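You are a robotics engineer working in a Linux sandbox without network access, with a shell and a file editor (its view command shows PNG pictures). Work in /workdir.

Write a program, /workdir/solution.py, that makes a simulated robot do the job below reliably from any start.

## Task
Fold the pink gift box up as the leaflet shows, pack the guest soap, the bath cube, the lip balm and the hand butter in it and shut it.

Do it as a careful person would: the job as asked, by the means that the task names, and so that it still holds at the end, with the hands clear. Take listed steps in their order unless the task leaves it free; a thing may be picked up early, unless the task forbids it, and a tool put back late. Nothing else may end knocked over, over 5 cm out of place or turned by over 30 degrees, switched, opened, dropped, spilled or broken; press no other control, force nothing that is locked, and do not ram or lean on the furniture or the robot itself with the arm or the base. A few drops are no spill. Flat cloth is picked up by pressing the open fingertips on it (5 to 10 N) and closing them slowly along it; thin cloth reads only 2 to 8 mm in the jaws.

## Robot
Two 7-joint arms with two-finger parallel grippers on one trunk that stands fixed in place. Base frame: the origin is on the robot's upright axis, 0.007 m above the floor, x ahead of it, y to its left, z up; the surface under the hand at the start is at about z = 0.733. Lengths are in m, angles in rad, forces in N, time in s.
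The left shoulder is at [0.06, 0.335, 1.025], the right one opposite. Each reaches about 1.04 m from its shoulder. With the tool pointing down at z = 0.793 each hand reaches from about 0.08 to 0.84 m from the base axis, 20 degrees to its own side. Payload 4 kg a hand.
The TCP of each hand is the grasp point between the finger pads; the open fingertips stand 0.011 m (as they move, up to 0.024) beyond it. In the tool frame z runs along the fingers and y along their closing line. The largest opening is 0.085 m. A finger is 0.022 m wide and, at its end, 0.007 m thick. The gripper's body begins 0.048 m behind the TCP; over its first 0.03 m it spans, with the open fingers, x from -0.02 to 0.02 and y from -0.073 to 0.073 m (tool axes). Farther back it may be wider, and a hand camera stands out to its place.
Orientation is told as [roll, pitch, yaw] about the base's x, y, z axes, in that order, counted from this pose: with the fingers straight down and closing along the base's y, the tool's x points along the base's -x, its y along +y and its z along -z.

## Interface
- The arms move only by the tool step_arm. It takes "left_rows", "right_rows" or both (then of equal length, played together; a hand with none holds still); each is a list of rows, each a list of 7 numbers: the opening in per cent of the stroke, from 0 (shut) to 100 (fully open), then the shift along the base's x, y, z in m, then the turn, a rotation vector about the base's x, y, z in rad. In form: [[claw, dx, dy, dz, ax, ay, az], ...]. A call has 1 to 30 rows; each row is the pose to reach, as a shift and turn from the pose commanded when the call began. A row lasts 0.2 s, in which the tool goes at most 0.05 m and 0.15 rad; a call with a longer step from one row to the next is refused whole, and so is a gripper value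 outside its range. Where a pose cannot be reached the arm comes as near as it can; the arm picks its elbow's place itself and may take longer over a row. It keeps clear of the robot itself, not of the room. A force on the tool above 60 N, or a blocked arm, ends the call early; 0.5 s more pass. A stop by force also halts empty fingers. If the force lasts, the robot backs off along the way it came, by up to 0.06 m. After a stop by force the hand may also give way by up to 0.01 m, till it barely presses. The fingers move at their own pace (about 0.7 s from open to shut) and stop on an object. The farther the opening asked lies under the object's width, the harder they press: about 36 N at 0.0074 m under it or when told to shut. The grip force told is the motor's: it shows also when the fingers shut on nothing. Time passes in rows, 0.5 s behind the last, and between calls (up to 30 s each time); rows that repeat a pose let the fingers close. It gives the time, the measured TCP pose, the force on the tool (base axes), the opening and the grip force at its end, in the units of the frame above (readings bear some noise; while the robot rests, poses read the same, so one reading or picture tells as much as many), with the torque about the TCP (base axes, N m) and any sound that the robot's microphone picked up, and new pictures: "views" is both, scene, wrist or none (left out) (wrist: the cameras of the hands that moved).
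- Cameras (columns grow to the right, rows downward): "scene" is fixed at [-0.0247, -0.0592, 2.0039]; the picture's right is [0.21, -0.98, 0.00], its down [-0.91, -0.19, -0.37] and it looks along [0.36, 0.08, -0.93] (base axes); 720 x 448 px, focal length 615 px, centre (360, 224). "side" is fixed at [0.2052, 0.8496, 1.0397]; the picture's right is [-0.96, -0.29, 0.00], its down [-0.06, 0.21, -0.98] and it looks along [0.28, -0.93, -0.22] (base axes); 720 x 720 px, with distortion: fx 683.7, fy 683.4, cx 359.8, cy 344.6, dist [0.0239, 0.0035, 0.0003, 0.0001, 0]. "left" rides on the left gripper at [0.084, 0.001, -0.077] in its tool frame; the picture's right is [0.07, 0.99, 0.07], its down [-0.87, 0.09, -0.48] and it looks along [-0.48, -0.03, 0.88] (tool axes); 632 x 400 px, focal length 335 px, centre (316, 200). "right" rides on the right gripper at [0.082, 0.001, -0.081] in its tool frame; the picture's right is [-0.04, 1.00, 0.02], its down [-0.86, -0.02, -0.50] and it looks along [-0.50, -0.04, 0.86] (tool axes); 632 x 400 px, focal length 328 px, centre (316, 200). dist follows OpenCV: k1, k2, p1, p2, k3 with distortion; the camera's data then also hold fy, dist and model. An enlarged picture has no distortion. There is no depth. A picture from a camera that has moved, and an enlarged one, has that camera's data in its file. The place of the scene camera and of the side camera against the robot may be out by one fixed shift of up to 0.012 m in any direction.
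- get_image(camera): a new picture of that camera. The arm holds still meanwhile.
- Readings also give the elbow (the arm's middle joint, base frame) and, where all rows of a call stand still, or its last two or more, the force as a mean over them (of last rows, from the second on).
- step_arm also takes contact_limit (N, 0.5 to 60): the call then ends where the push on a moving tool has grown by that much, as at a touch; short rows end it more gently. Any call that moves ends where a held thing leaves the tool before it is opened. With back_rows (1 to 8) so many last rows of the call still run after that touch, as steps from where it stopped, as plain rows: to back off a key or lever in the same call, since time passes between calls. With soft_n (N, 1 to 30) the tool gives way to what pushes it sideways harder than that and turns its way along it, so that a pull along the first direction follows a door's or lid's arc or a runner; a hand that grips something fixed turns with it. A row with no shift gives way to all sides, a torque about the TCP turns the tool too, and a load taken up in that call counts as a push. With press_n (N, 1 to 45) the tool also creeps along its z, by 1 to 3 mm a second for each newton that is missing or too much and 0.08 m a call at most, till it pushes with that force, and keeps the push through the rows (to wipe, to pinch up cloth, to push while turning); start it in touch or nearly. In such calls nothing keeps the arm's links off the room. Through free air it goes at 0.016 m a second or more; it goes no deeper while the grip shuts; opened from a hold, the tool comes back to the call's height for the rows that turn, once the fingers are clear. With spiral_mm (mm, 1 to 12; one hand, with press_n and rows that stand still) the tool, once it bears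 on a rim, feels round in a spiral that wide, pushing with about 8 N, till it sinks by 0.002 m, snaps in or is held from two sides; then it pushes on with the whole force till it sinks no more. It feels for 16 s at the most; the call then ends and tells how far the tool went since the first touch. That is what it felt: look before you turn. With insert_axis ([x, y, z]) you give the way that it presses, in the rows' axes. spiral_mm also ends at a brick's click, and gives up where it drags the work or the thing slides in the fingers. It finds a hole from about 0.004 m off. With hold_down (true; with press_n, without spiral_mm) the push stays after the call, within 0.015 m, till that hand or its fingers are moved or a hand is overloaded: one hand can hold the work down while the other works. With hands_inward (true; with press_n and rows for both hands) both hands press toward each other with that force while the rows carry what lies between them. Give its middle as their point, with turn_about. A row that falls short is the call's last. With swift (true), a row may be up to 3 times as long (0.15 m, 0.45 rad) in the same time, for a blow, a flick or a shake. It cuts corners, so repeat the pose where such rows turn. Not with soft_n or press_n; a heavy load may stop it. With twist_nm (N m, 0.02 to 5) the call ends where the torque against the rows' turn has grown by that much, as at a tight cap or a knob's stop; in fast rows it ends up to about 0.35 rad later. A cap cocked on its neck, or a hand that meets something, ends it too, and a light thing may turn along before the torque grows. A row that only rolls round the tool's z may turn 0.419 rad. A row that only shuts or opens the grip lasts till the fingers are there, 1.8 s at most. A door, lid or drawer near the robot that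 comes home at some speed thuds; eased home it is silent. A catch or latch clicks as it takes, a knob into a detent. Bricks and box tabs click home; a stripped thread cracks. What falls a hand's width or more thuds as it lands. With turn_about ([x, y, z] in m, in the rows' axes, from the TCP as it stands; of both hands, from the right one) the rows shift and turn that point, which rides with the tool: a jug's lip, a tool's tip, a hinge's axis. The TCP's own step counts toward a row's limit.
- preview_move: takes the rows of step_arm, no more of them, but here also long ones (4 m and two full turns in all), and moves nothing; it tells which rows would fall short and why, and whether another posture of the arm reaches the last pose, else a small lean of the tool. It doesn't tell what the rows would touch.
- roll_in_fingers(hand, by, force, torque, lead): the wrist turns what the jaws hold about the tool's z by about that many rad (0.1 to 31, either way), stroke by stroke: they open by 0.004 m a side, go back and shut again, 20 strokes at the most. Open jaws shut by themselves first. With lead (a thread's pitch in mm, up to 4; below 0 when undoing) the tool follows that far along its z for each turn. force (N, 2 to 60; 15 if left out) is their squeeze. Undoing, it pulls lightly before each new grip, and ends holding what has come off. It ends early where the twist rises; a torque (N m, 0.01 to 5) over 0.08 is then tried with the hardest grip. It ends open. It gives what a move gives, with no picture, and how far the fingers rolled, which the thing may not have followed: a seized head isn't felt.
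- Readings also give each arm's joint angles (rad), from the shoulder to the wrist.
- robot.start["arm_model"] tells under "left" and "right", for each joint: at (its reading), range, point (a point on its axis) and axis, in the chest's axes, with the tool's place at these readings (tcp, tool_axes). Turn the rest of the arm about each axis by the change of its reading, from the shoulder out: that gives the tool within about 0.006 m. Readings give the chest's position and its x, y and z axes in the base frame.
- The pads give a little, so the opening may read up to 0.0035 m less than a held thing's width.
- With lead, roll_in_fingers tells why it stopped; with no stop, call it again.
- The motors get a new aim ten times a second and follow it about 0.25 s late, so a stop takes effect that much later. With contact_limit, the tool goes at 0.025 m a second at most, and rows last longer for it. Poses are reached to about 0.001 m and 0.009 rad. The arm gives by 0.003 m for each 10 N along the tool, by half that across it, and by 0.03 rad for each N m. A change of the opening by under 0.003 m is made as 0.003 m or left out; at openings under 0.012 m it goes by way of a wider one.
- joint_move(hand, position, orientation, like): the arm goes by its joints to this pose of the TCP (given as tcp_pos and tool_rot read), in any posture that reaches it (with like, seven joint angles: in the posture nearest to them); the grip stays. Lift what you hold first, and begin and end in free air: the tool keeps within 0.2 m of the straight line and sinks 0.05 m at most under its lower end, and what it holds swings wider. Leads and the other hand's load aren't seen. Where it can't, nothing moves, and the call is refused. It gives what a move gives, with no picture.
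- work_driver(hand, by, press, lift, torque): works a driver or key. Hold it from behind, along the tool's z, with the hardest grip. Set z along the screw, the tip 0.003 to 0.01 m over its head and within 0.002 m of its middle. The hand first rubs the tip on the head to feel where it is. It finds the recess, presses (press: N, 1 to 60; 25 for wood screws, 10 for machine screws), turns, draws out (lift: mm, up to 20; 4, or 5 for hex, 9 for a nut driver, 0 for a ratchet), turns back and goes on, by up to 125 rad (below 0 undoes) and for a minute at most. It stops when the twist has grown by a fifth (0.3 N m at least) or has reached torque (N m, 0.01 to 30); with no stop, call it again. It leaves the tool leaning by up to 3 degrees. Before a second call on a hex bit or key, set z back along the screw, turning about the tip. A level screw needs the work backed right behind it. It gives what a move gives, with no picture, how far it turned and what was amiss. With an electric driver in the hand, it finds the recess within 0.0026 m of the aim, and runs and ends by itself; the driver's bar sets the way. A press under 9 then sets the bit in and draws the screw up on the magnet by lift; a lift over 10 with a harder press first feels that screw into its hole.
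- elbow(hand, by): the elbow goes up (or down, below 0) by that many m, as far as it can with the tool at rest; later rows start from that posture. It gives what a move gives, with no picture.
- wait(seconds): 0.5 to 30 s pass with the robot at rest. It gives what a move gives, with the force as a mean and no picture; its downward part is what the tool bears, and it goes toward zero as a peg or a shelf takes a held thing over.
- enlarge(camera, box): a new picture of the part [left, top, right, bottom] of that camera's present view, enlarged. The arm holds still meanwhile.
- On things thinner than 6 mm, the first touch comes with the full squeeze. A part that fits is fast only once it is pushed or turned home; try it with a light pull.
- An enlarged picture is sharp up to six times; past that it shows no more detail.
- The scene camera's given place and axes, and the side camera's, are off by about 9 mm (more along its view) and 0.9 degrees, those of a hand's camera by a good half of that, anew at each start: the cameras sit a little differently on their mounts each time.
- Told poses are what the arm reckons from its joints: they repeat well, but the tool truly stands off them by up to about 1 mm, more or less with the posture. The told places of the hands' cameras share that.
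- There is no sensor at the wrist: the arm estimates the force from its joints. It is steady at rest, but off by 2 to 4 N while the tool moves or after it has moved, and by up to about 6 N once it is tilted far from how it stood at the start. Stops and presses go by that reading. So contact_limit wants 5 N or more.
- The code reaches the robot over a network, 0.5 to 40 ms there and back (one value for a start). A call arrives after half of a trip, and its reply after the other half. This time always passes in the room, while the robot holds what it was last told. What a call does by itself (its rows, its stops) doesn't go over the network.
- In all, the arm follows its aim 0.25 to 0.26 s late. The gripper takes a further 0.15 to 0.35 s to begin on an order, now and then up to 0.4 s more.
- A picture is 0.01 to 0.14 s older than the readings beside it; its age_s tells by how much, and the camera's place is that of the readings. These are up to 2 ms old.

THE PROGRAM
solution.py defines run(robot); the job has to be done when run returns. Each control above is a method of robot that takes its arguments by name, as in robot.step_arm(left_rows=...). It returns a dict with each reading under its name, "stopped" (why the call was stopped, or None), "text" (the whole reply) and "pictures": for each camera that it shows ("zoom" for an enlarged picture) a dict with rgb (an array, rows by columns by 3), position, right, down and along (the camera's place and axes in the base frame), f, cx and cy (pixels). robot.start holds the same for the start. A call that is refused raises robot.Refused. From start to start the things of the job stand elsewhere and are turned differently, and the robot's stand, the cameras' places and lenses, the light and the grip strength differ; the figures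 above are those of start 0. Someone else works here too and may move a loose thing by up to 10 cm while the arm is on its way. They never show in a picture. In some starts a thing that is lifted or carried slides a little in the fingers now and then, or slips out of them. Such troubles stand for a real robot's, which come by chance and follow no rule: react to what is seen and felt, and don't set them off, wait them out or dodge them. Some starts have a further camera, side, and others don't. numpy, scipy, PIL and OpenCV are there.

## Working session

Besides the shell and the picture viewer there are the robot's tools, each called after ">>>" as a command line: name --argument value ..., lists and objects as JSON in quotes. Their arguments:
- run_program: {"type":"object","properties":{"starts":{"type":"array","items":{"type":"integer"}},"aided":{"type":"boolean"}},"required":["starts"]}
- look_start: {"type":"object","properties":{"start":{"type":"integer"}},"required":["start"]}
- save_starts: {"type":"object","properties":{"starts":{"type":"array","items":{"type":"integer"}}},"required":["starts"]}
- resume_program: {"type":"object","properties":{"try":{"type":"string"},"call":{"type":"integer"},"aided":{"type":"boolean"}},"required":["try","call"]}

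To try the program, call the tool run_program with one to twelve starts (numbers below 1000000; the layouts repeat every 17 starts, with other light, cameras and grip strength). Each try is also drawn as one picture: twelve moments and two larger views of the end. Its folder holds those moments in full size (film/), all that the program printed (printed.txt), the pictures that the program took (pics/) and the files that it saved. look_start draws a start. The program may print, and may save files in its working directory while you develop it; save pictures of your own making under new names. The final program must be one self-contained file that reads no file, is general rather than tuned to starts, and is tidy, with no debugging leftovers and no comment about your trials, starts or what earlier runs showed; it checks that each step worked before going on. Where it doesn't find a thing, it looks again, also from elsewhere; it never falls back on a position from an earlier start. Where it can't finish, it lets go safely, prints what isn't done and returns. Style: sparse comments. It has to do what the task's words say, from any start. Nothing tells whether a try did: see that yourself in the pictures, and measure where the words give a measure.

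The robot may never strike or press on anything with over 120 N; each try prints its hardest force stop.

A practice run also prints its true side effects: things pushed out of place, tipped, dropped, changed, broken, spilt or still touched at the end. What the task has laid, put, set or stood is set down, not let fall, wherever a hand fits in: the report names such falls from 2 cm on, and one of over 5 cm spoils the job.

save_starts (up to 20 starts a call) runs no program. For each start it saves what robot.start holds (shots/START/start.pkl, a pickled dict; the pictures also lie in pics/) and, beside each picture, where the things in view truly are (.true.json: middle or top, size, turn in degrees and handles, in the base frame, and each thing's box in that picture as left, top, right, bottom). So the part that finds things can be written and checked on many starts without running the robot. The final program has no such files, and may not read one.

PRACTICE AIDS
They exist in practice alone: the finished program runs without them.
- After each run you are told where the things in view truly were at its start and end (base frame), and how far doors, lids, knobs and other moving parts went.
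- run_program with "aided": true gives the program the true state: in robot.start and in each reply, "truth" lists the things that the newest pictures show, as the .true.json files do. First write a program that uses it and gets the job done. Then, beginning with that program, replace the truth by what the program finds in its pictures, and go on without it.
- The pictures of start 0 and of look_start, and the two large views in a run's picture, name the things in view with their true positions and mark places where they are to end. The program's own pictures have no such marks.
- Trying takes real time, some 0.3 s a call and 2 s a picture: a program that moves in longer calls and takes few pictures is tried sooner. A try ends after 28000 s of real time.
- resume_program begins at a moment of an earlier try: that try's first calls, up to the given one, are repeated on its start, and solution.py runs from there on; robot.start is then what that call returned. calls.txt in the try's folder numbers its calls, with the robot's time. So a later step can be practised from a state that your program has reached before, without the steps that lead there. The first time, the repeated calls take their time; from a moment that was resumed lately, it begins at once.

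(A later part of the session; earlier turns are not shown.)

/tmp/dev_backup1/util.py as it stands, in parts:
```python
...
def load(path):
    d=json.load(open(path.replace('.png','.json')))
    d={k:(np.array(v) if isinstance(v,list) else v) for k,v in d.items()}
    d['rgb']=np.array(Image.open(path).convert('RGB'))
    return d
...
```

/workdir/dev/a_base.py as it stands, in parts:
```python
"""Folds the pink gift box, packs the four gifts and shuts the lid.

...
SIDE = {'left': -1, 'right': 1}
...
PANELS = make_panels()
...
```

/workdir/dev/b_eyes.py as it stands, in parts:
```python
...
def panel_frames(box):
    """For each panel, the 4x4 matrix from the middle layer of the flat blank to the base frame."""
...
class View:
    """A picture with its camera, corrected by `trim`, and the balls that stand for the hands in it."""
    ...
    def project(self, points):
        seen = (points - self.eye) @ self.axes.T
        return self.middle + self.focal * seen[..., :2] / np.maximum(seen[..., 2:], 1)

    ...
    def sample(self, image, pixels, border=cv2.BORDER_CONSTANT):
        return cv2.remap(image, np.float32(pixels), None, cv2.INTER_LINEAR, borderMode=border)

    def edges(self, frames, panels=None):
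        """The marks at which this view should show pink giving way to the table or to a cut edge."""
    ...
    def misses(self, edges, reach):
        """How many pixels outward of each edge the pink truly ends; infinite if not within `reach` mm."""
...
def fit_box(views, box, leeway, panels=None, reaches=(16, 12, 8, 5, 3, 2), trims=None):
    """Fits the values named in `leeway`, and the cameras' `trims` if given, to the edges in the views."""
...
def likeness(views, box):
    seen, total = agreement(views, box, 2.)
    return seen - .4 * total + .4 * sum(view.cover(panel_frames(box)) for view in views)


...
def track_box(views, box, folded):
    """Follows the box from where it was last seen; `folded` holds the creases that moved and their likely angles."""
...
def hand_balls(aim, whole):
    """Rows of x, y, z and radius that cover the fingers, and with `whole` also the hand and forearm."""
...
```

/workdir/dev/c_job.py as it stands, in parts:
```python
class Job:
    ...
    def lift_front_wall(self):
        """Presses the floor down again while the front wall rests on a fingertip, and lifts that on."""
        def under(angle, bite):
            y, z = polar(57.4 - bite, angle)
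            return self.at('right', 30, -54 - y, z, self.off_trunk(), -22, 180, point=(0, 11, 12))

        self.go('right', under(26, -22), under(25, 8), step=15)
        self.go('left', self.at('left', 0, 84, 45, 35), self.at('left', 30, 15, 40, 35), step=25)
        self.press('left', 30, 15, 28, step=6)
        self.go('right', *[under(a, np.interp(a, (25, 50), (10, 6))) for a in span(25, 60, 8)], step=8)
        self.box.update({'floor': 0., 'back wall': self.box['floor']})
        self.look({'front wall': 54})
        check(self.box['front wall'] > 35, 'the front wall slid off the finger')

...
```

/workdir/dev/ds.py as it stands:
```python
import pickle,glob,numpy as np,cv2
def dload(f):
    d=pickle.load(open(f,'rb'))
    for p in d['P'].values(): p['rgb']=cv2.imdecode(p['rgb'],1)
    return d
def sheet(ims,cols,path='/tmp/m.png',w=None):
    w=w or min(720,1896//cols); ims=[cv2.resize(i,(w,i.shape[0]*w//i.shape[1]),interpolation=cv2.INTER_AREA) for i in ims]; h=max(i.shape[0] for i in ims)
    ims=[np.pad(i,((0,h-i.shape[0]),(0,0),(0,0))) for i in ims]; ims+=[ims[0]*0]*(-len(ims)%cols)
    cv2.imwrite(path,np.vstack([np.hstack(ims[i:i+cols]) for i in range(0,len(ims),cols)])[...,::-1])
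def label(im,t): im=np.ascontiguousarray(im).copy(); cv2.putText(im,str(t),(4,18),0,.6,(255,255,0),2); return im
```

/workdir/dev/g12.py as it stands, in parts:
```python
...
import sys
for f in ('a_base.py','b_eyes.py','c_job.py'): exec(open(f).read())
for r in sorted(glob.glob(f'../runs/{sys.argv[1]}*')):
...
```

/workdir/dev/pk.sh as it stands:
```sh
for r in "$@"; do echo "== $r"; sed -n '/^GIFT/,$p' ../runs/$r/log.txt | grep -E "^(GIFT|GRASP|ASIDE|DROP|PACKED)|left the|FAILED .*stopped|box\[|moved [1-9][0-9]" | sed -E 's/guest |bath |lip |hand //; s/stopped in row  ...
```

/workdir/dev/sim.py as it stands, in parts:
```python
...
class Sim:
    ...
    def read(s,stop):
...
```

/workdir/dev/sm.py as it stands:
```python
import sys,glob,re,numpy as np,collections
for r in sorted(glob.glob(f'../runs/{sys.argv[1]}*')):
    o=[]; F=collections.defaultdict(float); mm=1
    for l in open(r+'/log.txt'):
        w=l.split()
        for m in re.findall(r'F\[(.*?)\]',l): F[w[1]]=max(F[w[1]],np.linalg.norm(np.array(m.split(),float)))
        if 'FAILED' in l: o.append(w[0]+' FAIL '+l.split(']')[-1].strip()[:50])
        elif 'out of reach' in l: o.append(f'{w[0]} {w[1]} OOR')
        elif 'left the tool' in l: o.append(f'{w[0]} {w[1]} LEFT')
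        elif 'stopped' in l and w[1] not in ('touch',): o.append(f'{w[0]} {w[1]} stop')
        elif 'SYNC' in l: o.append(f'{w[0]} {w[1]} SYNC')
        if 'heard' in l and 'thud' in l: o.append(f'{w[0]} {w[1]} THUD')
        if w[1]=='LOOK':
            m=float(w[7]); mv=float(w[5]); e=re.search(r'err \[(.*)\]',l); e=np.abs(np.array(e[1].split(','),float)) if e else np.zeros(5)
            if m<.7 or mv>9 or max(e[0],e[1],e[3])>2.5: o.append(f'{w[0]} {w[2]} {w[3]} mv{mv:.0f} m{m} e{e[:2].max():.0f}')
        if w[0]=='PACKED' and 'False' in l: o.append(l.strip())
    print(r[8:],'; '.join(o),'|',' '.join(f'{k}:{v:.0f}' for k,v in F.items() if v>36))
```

```bash
cd /workdir/dev; python3 sm.py 056 | sed 's/; [0-9.]* close_lid SYNC//' | cut -c1-330; bash pk.sh 056_start330 056_start335 | grep -v FAILED; awk '$1>440 && $1<449' ../runs/056_start330/log.txt | cut -c1-200; grep "tuck_flap" ../runs/056_start335/log.txt | cut -c1-150; grep "LOOK.*attempt" ../runs/056_start335/log.txt
```

```text
056_start330 278.0 d23 lift_side mv3 m0.76 e3; 446.4 put LEFT; 446.4 FAIL an arm was stopped: stopped in row 3 (right hand): | 
056_start331 158.5 d14 back_wall mv16 m0.9 e0 | 
056_start332 84.2 d11 ck_crease mv2 m0.93 e3; 610.5 d55 tuck_flap mv3 m0.78 e3 | left_side:36
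056_start333 415.7 put stop; 576.4 d55 tuck_flap mv2 m0.83 e3 | 
056_start334 300.5 d23 lift_side mv3 m0.85 e3; 407.3 fold SYNC | left_side:37
056_start335 157.0 d15 back_wall mv10 m0.9 e0; 288.7 d24 lift_side mv1 m0.84 e3; 416.9 put LEFT; 416.9 FAIL an arm was stopped: stopped in row 8 (right hand):; PACKED guest soap False [227 4 11]; 457.2 put LEFT; 457.2 FAIL an arm was stopped: stopped in row 15 (right hand); PACKED guest soap False [167 -15 11]; 494.5 set_aside s
056_start336 151.2 d14 back_wall mv14 m0.91 e0; 388.9 fold SYNC; 564.6 d55 tuck_flap mv2 m0.88 e3; 680.3 d64 close_lid mv3 m0.83 e3 | 
056_start343 83.1 d11 ck_crease mv4 m0.84 e3; 155.7 d14 back_wall mv10 m0.91 e0 | 
056_start346 94.8 d11 ck_crease mv4 m0.89 e3; 171.9 d14 back_wall mv16 m0.86 e0 | 
== 056_start330
GIFT d33 soap [324 40] 54x35x20 flat err [0 -0] z14 tilt 0
GRASP spin 83 w 54 gap 54 True
PACKED soap True [34 22 13]
GIFT d38 cube [391 -52] 39x37x23 flat err [0 2] z15 tilt 0
GRASP spin 91 w 37 gap 35 True
446.4 put the held thing left the tool
PACKED cube True [40 -23 14]
GIFT d44 balm [324 -52] 39x39x18 flat err [0 -0] z14 tilt 0
GRASP spin 76 w 39 gap 38 True
PACKED balm True [-37 -19 12]
GIFT d49 butter [386 39] 41x40x22 flat err [-0 1] z16 tilt 0
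GRASP spin 75 w 41 gap 40 True
PACKED butter True [-38 22 14]
547.8 slide_box box[91 6 1 -0 0] bw=90
== 056_start335
GIFT d34 soap [287 75] 53x35x20 flat err [0 -0] z15 tilt 0
GRASP spin 79 w 53 gap 53 True
416.9 put Re[192 -32 -41]F[-1 2 -1] Rrot[6 -3 -40] the held thing left the tool
PACKED soap False [227 4 11]
GIFT d41 soap [227 3] 50x34x20 flat err [1 0] z11 tilt 0
GRASP spin 87 w 50 gap 53 True
457.2 put Re[119 -34 -27]F[-2 1 -2] Rrot[0 -10 0] the held thing left the tool
PACKED soap False [167 -15 11]
GIFT d49 soap [166 -15] 52x32x20 flat err [0 -1] z11 tilt 0
GRASP spin 90 w 34 gap 34 True
ASIDE 50
GIFT d53 soap [212 -10] 52x32x20 flat err [1 1] z11 tilt 0
GRASP spin 1 w 52 gap 53 True
PACKED soap True [33 22 14]
GIFT d58 cube [363 -17] 32x31x23 flat err [1 -0] z16 tilt 0
GRASP spin 89 w 31 gap 32 True
545.2 put Re[298 5 -41]F[-0 0 0] Rrot[12 2 -76] the held thing left the tool
PACKED cube False [364 -16 16]
GIFT d65 cube [364 -17] 32x31x23 flat err [1 0] z16 tilt 0
GRASP spin 88 w 31 gap 32 True
PACKED cube True [36 -22 15]
GIFT d70 balm [294 -21] 34x34x18 flat err [1 -0] z14 tilt 0
GRASP spin 86 w 34 gap 34 True
PACKED balm True [-37 -20 13]
GIFT d75 butter [353 77] 36x36x22 flat err [-0 -1] z16 tilt 0
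GRASP spin 86 w 36 gap 37 True
PACKED butter True [-36 23 15]
676.9 slide_box box[121 19 1 -1 0]
684.5 tuck_flap box[1 3 1 -0 0]
685.8 tuck_flap box[-0 3 1 -0 0]
691.8 tuck_flap box[-0 3 1 1 0] l=5 rlG=-12 tf=120
698.3 tuck_flap box[-0 3 1 1 0]
700.6 tuck_flap box[-0 3 1 -0 0] l=1 rlG=-1 tf=68
702.1 tuck_flap box[-0 3 1 -0 0]
714.7 tuck_flap box[3 3 1 -0 0]
716.0 let_go box[2 3 1 -0 0]
717.9 let_go box[2 3 1 -0 0]
719.2 let_go box[2 3 1 -0 0]
720.6 let_go box[2 3 1 -0 0]
721.6 attempt box[2 3 1 -0 0]
446.4 put stopped in row 3 (right hand): the held thing left the tool; the commanded pose is now the measured one
446.4 FAILED ['put'] an arm was stopped: stopped in row 3 (right hand): the held thing left the tool; the commanded pose is now the
684.5 tuck_flap box[1 3 1 -0 0]
685.8 tuck_flap box[-0 3 1 -0 0]
691.8 tuck_flap box[-0 3 1 1 0] l=5 rlG=-12 tf=120
698.3 tuck_flap box[-0 3 1 1 0]
700.6 tuck_flap box[-0 3 1 -0 0] l=1 rlG=-1 tf=68
702.1 tuck_flap box[-0 3 1 -0 0]
710.4 LOOK d83 tuck_flap moved 2 match 0.87 tf~28 err [2.9, 2.7, 0.7, -0.0, 0.0]
714.7 tuck_flap box[3 3 1 -0 0]
714.7 FAILED ['shut', 'attempt', 'fold_tuck_flap'] the tuck flap does not stay folded
743.0 tuck_flap rlG=-10 tf=124
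751.8 tuck_flap rlG=-1 tf=68
762.1 LOOK d88 tuck_flap moved 2 match 0.86 tf~26 err [2.1, -0.7, 0.7, -0.0, 0.0]
766.9 FAILED ['shut', 'attempt', 'fold_tuck_flap'] the tuck flap does not stay folded
794.6 tuck_flap rlG=-11 tf=122
803.5 tuck_flap rlG=-1 tf=72
813.5 LOOK d93 tuck_flap moved 2 match 0.85 tf~25 err [2.3, -0.6, 0.7, -0.0, 0.0]
818.3 FAILED ['shut', 'attempt', 'fold_tuck_flap'] the tuck flap does not stay folded
721.6 LOOK d84 attempt moved 4 match 0.88 l~2 tf~67
773.6 LOOK d89 attempt moved 3 match 0.84 l~2 tf~68
```

```bash
cd /workdir/dev; cat > g13.py <<'EOF'
from ds import *
import sys
for f in ('a_base.py','b_eyes.py','c_job.py'): exec(open(f).read())
def mkviews(d): return [View(c,d['P'][c],d['trims'][c],np.vstack([hand_balls(d['aim'][h],h!=c) for h in SIDE])) for c in d['P']]
d=dload('../runs/056_start335/d083.pkl'); V=mkviews(d); b=track_box(V,d['box'],d['a']); ims=[]
print({k:round(b[k],1) for k in ('x','y','yaw','back wall','lid','tuck flap','right lid wing')},[round(x*1000,1) for x in d['T']['pink gift box']['centre']],[d['T'][k]['now'] for k in ('back wall','lid','tuck flap')],[round(d['box'][k],1) for k in ('x','y','back wall','lid')])
b0=fit_box(V,{**d['box'],**d['a']},{'x': 8, 'y': 8, 'yaw': 3},set(PANELS)-{'tuck flap'})
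print([(a,round(likeness(V,{**b0,'tuck flap':a}))) for a in range(16,92,4)])
for ang in (28,68):
  for v in V:
    im=d['P'][v.camera]['rgb'].copy(); e=v.edges(panel_frames({**b0,'tuck flap':ang})); m=v.misses(e,2)
    for p,k in zip(e.pixels,m): cv2.circle(im,tuple(np.int32(p)),2,(0,255,0) if np.isfinite(k) else (0,0,255),-1)
    ims.append(label(im,f'{v.camera} {ang}'))
sheet(ims,2,w=632)
EOF
python3 g13.py
```

```text
{'x': np.float64(446.2), 'y': np.float64(132.4), 'yaw': np.float64(-89.6), 'back wall': np.float64(89.0), 'lid': np.float64(2.6), 'tuck flap': np.float64(68.7), 'right lid wing': np.float64(0.4)} [446.0, 132.0, 743.0] [90.0, 1.2, 68.4] [np.float64(443.8), np.float64(132.9), np.float64(87.8), np.float64(2.1)]
[(16, 94), (20, 94), (24, 94), (28, 93), (32, 92), (36, 91), (40, 91), (44, 91), (48, 91), (52, 91), (56, 91), (60, 91), (64, 93), (68, 93), (72, 94), (76, 94), (80, 93), (84, 94), (88, 94)]
```

View /tmp/m.png

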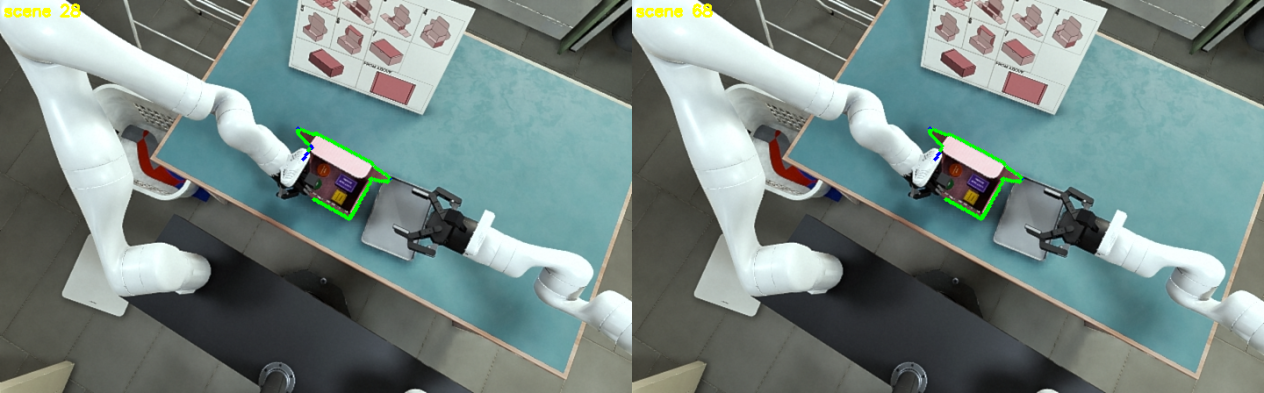

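```bash
cd /workdir/dev; sed -i 's/d083/d082/' g13.py; python3 g13.py
```

```text
{'x': np.float64(443.3), 'y': np.float64(134.9), 'yaw': np.float64(-90.0), 'back wall': np.float64(87.5), 'lid': np.float64(2.9), 'tuck flap': np.float64(28.0), 'right lid wing': np.float64(-0.8)} [446.0, 132.0, 743.0] [90.0, 1.2, 68.4] [np.float64(443.8), np.float64(132.9), np.float64(87.8), np.float64(2.1)]
[(16, 338), (20, 340), (24, 345), (28, 354), (32, 348), (36, 340), (40, 339), (44, 339), (48, 340), (52, 340), (56, 340), (60, 340), (64, 339), (68, 338), (72, 336), (76, 337), (80, 337), (84, 337), (88, 337)]
```

View /tmp/m.png

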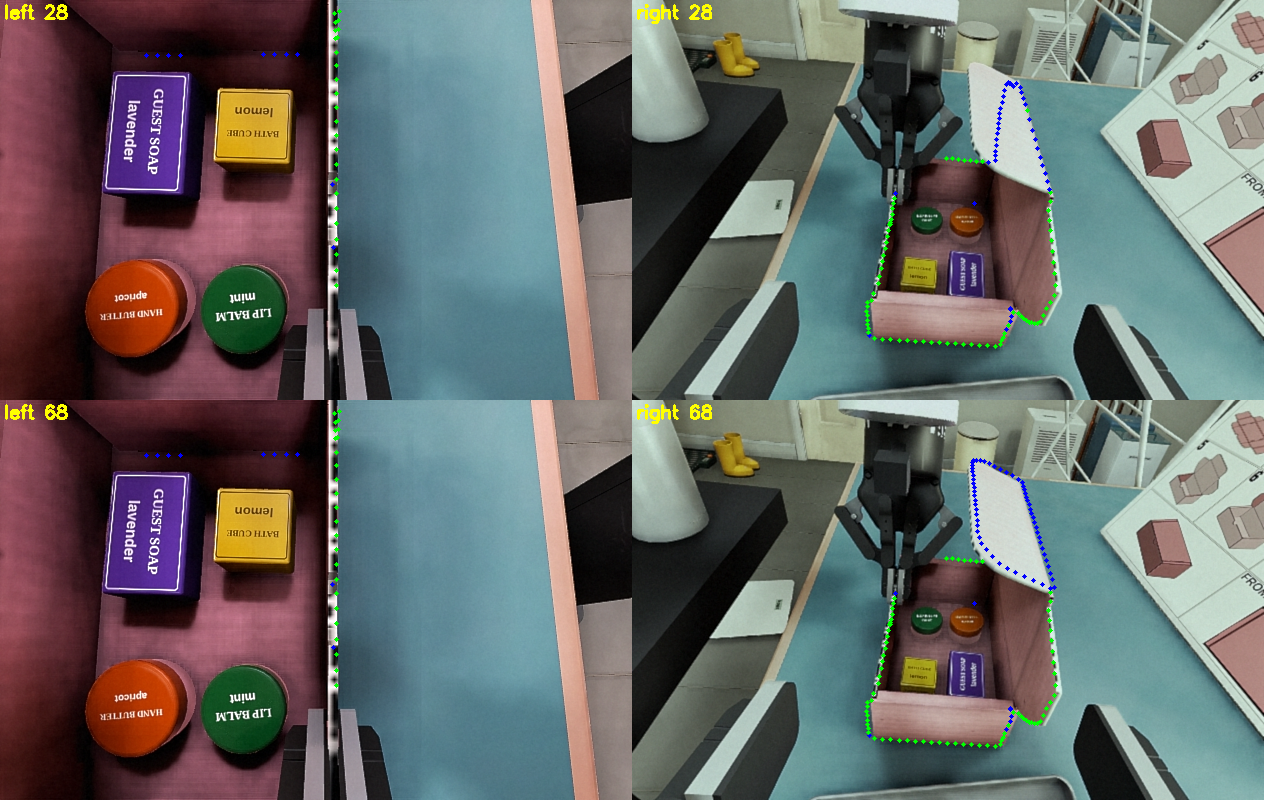

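```bash
cd /workdir/dev; cat > g14.py <<'EOF'
from ds import *
for f in ('a_base.py','b_eyes.py','c_job.py'): exec(open(f).read())
for r in sorted(glob.glob('../runs/047*')+glob.glob('../runs/05[256]*')):
    for f in sorted(glob.glob(r+'/d*.pkl')):
        d=pickle.load(open(f,'rb'))
        if d['fn']=='fold_tuck_flap' and 'right' in d['P']:
            d=dload(f); v=View('right',d['P']['right'],d['trims']['right'],np.zeros((0,4)))
            b={**d['box'],'tuck flap':d['T']['tuck flap']['now']}; F=panel_frames(b)[list(PANELS).index('tuck flap')]
            P=np.array([F[:3,:3]@(x,240,0)+F[:3,3] for x in (-50,0,50)]); c=v.sample(v.rgb,v.project(P)[None])[0]
            print(r[-3:],c[[0,2]].astype(int).tolist(),int(np.percentile(v.rgb[...,0],99)),end=' | ')
            break
EOF
python3 g14.py
```

```text
201 [[250, 246, 233], [254, 254, 244]] 252 | 202 [[254, 245, 224], [252, 249, 230]] 254 | 204 [[253, 223, 227], [254, 236, 240]] 254 | 205 [[253, 200, 198], [252, 208, 207]] 254 | 206 [[254, 219, 211], [254, 227, 219]] 254 | 207 [[254, 213, 204], [253, 216, 209]] 254 | 208 [[249, 195, 179], [253, 205, 189]] 251 | 305 [[233, 207, 205], [244, 221, 220]] 242 | 310 [[253, 254, 254], [254, 254, 254]] 254 | 312 [[254, 213, 227], [254, 228, 246]] 254 | 314 [[253, 226, 235], [254, 238, 247]] 254 | 320 [[248, 202, 204], [245, 206, 207]] 246 | 321 [[223, 191, 205], [227, 195, 208]] 227 | 322 [[239, 214, 228], [239, 217, 230]] 240 | 323 [[254, 222, 211], [253, 228, 217]] 254 | 324 [[235, 200, 195], [241, 209, 202]] 240 | 325 [[201, 156, 170], [213, 169, 182]] 210 | 326 [[240, 201, 194], [244, 209, 201]] 245 | 327 [[249, 207, 208], [246, 212, 213]] 247 | 328 [[243, 195, 206], [245, 201, 211]] 245 | 329 [[254, 215, 221], [254, 228, 236]] 254 | 330 [[254, 221, 201], [254, 226, 206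]] 254 | 331 [[254, 241, 252], [254, 247, 254]] 254 | 332 [[230, 199, 211], [233, 207, 220]] 232 | 333 [[240, 208, 219], [250, 222, 234]] 247 | 334 [[253, 201, 215], [253, 213, 225]] 254 | 335 [[206, 210, 202], [210, 219, 212]] 209 | 336 [[251, 201, 204], [254, 207, 209]] 253 | 343 [[253, 209, 219], [254, 213, 222]] 254 | 346 [[254, 203, 210], [254, 216, 224]] 254 | 
```

```bash
cd /workdir/dev && wc -l a_base.py b_eyes.py c_job.py d_dev.py && cat fin.sh mk.sh && cat a_base.py
```

```text
  241 a_base.py
  372 b_eyes.py
  787 c_job.py
   94 d_dev.py
 1494 total
#!/bin/bash
cd /workdir/dev; { cat a_base.py b_eyes.py c_job.py; printf '\n\ndef run(robot):\n    Job(robot).run()\n'; } > ${1:-../solution.py}; python3 -m py_compile ${1:-../solution.py}
#!/bin/bash
# mk.sh 'body of run' [TRY CALL]
cd /workdir/dev; { cat a_base.py; [ -f b_eyes.py ] && cat b_eyes.py; cat c_job.py d_dev.py; python3 st.py "${@:2}"; echo; echo "def run(robot):"; echo "$1" | sed 's/^/    /'; } > ../solution.py; python3 -m py_compile ../solution.py
"""Folds the pink gift box, packs the four gifts and shuts the lid.

Lengths are in mm and angles in degrees. The box frame has its origin on the table under the
middle of the box's floor, x along the box to the right, y toward the lid and z up.
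"""
import re
from collections import namedtuple
from contextlib import suppress
from functools import partial
from itertools import count, product
from types import SimpleNamespace

import cv2
import numpy as np
from scipy.spatial.transform import Rotation

SIDE = {'left': -1, 'right': 1}
OTHER = {'left': 'right', 'right': 'left'}
SHOULDER = {'left': (60, 335, 1025), 'right': (60, -335, 1025)}
CAMERAS = ('left', 'right', 'scene')
TOOL_DOWN = np.diag([-1., 1., -1.])
CARD = 3.0
TRAY_FLOOR = 4.5
Gift = namedtuple('Gift', 'hue hue_range sure_range saturation colour_heights size is_round place')
Grip = namedtuple('Grip', 'approach aim width slack')
GIFTS = {
    'guest soap': Gift(270, 32, 32, .27, (7, 24), (56, 36, 20), False, (33, 22)),
    'bath cube': Gift(52, 24, 13, .45, (7, 27), (34.5, 34.5, 23), False, (36, -21)),
    'lip balm': Gift(128, 32, 28, .3, (16, 22), (36, 36, 18), True, (-37, -20)),
    'hand butter': Gift(26, 20, 11, .5, (18, 26), (38, 38, 22), True, (-37, 23)),
}
HARDEST_AIMS = (('right', -17, -10, 177, 30, 34), ('right', 241, -6, 45, 42, 0), ('right', 105, 237, 18, 55, 0),
                ('right', 30, -39, 113, 0, -7), ('right', 120, 15, 16, 40, -14), ('left', 120, 15, 16, 40, -14),
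                ('left', 75, 18, 16, 15, -14), ('left', 160, 110, 130, 60, 0))
HAND_ROOM = ((10, -122), (50, -122), (240, -20), (240, 10), (-235, -6), (170, 268))
SIDE_CREASES = ('outer wall', 'wall top', 'inner wall')
WALL_FOOT = np.array([90.8, 1.5])


class Failed(Exception):
    pass


def check(condition, trouble):
    if not condition:
        raise Failed(trouble)


def vec(*a):
    return np.array(a, float)


def rot(x=0., y=0., z=0.):
    return cv2.Rodrigues(np.radians(vec(x, y, z)))[0]


def polar(r, a):
    return r * vec(np.cos(np.radians(a)), np.sin(np.radians(a)))


def wrap(a, period=360):
    return (a + period / 2) % period - period / 2


def span(a, b, step):
    return np.linspace(a, b, int(np.ceil(abs(b - a) / step)) + 1)


def make_panels():
    """name: (parent, point on the crease, axis of the crease, outline on the flat blank)"""
    def whole(half):
        return half + [(-x, y) for x, y in half[::-1]]

    panels = {
        'floor': ('table', (0, 54), (-1, 0), whole([(90.8, -54), (90.8, 54)])),
        'front wall': ('floor', (0, -54), (-1, 0), whole([(4, -101.7), (9, -106), (10.5, -111.4),
                                                          (87.5, -111.4), (87.5, -54)])),
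        'back wall': ('table', (0, 54), (1, 0), whole([(87.5, 54), (87.5, 112)])),
        'lid': ('back wall', (0, 112), (1, 0), whole([(79.5, 112), (79.5, 216.3)])),
        'tuck flap': ('lid', (0, 216.3), (1, 0), whole([(75, 216.3), (75, 247), (72, 257),
                                                        (63.5, 265.2), (53, 267.7)])),
    }
    ear = [(87.5, 56.5), (133, 56.5), (136.5, 60.5), (136.5, 94), (112, 107.5), (87.5, 110)]
    wing = [(79.5, 114), (88, 115), (103.5, 124), (116.5, 139.5), (128, 158), (128, 192.5), (79.5, 209)]
    for side, s in SIDE.items():
        for name, parent, at, outline in (
                ('front ear', 'front wall', 87.5, [(x, -y) for x, y in ear[::-1]]),
                ('back ear', 'back wall', 87.5, ear),
                ('lid wing', 'lid', 79.5, wing),
                ('outer wall', 'floor', 90.8, [(90.8, -55), (148.7, -55.3), (148.7, 55.3), (90.8, 55)]),
                ('wall top', side + ' outer wall', 148.7, [(148.7, -51), (155.5, -51), (155.5, 51), (148.7, 51)]),
                ('inner wall', side + ' wall top', 155.5, [(155.5, -51), (210.7, -48), (210.7, 48), (155.5, 51)])):
            panels[f'{side} {name}'] = (parent, (s * at, 0), (0, -s), [(s * x, y) for x, y in outline[::s]])
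    return panels


PANELS = make_panels()


def tip_offset(gap):
    """How far the fingertips stand beyond the TCP at this opening."""
    return np.sqrt(57.5 ** 2 - (gap / 2 - 5.7) ** 2) - 33


def finger_standoff(end, angle):
    """From the middle of the shut fingertips to the middle of a wall they touch; 180 is square on."""
    corners = ((6.5, 0), (13, 6)) if end > 0 else ((11, 0),)
    return CARD / 2 + max(corner @ polar(1, 90 - angle) for corner in np.array(corners))


def tool_pose(aim):
    """An aim is fingertip x, y, z, lean of the wrist along x and y, yaw and gap, in the base frame."""
    axes = rot(-aim[4], aim[3]) @ rot(z=aim[5]) @ TOOL_DOWN
    return aim[:3] - axes[:, 2] * tip_offset(aim[6]), axes


def raised(aim, by):
    return aim + vec(0, 0, by, 0, 0, 0, 0)


def reach_margin(hand, aim):
    """Roughly how many mm the arm has to spare at this aim, before its elbow or wrist is at an end."""
    place, axes = tool_pose(aim)
    line = place - 309.5 * axes[:, 2] - SHOULDER[hand]
    length = np.linalg.norm(line)
    line /= length
    up = vec(0, 0, 1) - line[2] * line
    bend = np.arccos(np.clip((length ** 2 + 314.4 ** 2 - 420.8 ** 2) / (2 * length * 314.4), -1, 1))
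    forearm = np.cos(bend) * line - np.sin(bend) * up / np.linalg.norm(up)
    return min(length - 245, 730 - length, 4 * (117 - np.degrees(np.arccos(forearm @ axes[:, 2]))))


def turn_between(a, b):
    return Rotation.from_matrix(b @ a.T).as_rotvec()


def rows_needed(start, goal, step):
    def fits(a, b):
        (place_a, axes_a), (place_b, axes_b) = tool_pose(a), tool_pose(b)
        return np.linalg.norm(place_b - place_a) < 49 and np.linalg.norm(turn_between(axes_a, axes_b)) < .148

    shift, turn = np.linalg.norm((goal - start)[:6].reshape(2, 3), axis=1)
    for rows in count(int(np.ceil(max(1, shift / step, turn / 8.3) - 1e-6))):
        aims = np.linspace(start, goal, rows + 1)
        if all(map(fits, aims, aims[1:])):
            return rows


class Arms:
    def __init__(self, robot):
        self.robot = robot
        self.reading = robot.start
        self.aim = {h: self.measured(h, vec(0, 0, 0, 0, 0, 0, 85)) for h in SIDE}
        self.clicks = 0

    def measured(self, hand, near=None):
        """The aim at which the hand stands, with the gap and the winding of the aim `near`."""
        near = self.aim[hand] if near is None else near
        turn = Rotation.from_euler('xyz', self.reading[hand + '_tool_rot']).as_matrix()
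        up = turn[:, 2]
        lean = up[:2] * np.degrees(np.arccos(np.clip(up[2], -1, 1))) / max(np.hypot(*up[:2]), 1e-9)
        flat = rot(lean[1], -lean[0]) @ turn
        yaw = near[5] + wrap(np.degrees(np.arctan2(flat[1, 0], flat[0, 0])) - near[5])
        tip = 1000 * vec(*self.reading[hand + '_tcp_pos']) - up * tip_offset(near[6])
        return np.r_[tip, lean, yaw, near[6]]

    def gap(self, hand):
        return max(0., 1000 * self.reading[hand + '_finger_gap'])

    def force(self, hand):
        return vec(*self.reading[hand + '_wrist_force'])

    def grips(self, hand):
        return self.gap(hand) > 1.3 and self.reading[hand + '_gripper_force'] > 9

    def move(self, ways, step=45., hold=0, carrying=False, **options):
        """Leads each hand through its list of aims, at most `step` mm a row; tells what stopped it."""
        ways = {h: np.reshape(way, (-1, 7)) for h, way in ways.items()}
        goals = [{h: way[min(i, len(way) - 1)] for h, way in ways.items()} for i in range(max(map(len, ways.values())))]
        goals += goals[-1:] * hold
        for _ in range(20):
            rows = self.rows_through(goals, step)[:30]
            for h in ways:
                rows = self.spare_elbow(h, rows)
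            call = {}
            for h in ways:
                place, axes = tool_pose(self.aim[h])
                call[h + '_rows'] = [np.r_[goals[i][h][6] / .85, (tool_pose(row[h])[0] - place) / 1000,
                                           turn_between(axes, tool_pose(row[h])[1])].tolist() for i, row in rows]
            self.call('step_arm', **call, **options)
            stop, short = self.reading['stopped'], 'out of reach' in self.reading['text']
            ended = re.search(r'row (\d+)', stop or '')
            i, row = rows[min(int(ended[1]), len(rows)) - 1 if ended else -1]
            for h in ways:
                measured = self.measured(h, row[h])
                astray = np.linalg.norm((measured - row[h])[:3]) > 2.5 + 1.6 * np.linalg.norm(self.force(h))
                self.aim[h] = measured if stop or short or astray else row[h].copy()
            if short and max(np.linalg.norm((self.aim[h] - rows[-1][1][h])[:6]) for h in ways) > 5:
                return 'out of reach'
            if stop and (carrying or 'left the tool' not in stop):
                return stop
            goals = goals[i + (row is goals[i] and not stop):]
            if not goals:
                return None
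        return 'no headway'

    def rows_through(self, goals, step):
        rows, now = [], self.aim
        for i, goal in enumerate(goals):
            needed = max(rows_needed(now[h], goal[h], step) for h in goal)
            rows += [(i, {h: now[h] + (goal[h] - now[h]) * k / needed for h in goal}) for k in range(1, needed)]
            rows.append((i, goal))
            now = goal
        return rows

    def spare_elbow(self, hand, rows):
        """Long turns of the hand can sink the elbow to the table: lifts it, and keeps as many rows as are safe."""
        turns = [np.linalg.norm((row[hand] - self.aim[hand])[3:6]) for _, row in rows]
        if self.reading[hand + '_elbow'][2] < .98 and max(turns) > 15:
            with suppress(Failed):
                self.call('elbow', hand=hand, by=.12)
        safe = max(20, 230 * (self.reading[hand + '_elbow'][2] - .85))
        return rows[:next((i for i, turn in enumerate(turns) if turn > safe), None)]

    def unwind(self, hand, aim):
        """Goes to the aim by the joints, into the posture with the elbow up and out."""
        place, axes = tool_pose(aim)
        angles = Rotation.from_matrix(axes @ TOOL_DOWN).as_euler('xyz')
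        self.call('joint_move', hand=hand, position=(place / 1000).tolist(), orientation=angles.tolist(),
                  like=[-.5, .4, -.8, 1.7, .3, 1.3, 1.2])
        self.aim[hand] = self.measured(hand, aim)

    def wait(self, seconds):
        self.call('wait', seconds=seconds)

    def call(self, control, **arguments):
        try:
            self.reading = getattr(self.robot, control)(**arguments)
        except self.robot.Refused as refusal:
            raise Failed(f'a move was refused: {refusal}') from refusal
        self.clicks += sum(line.count('click') for line in self.reading['text'].splitlines() if 'heard' in line)
```

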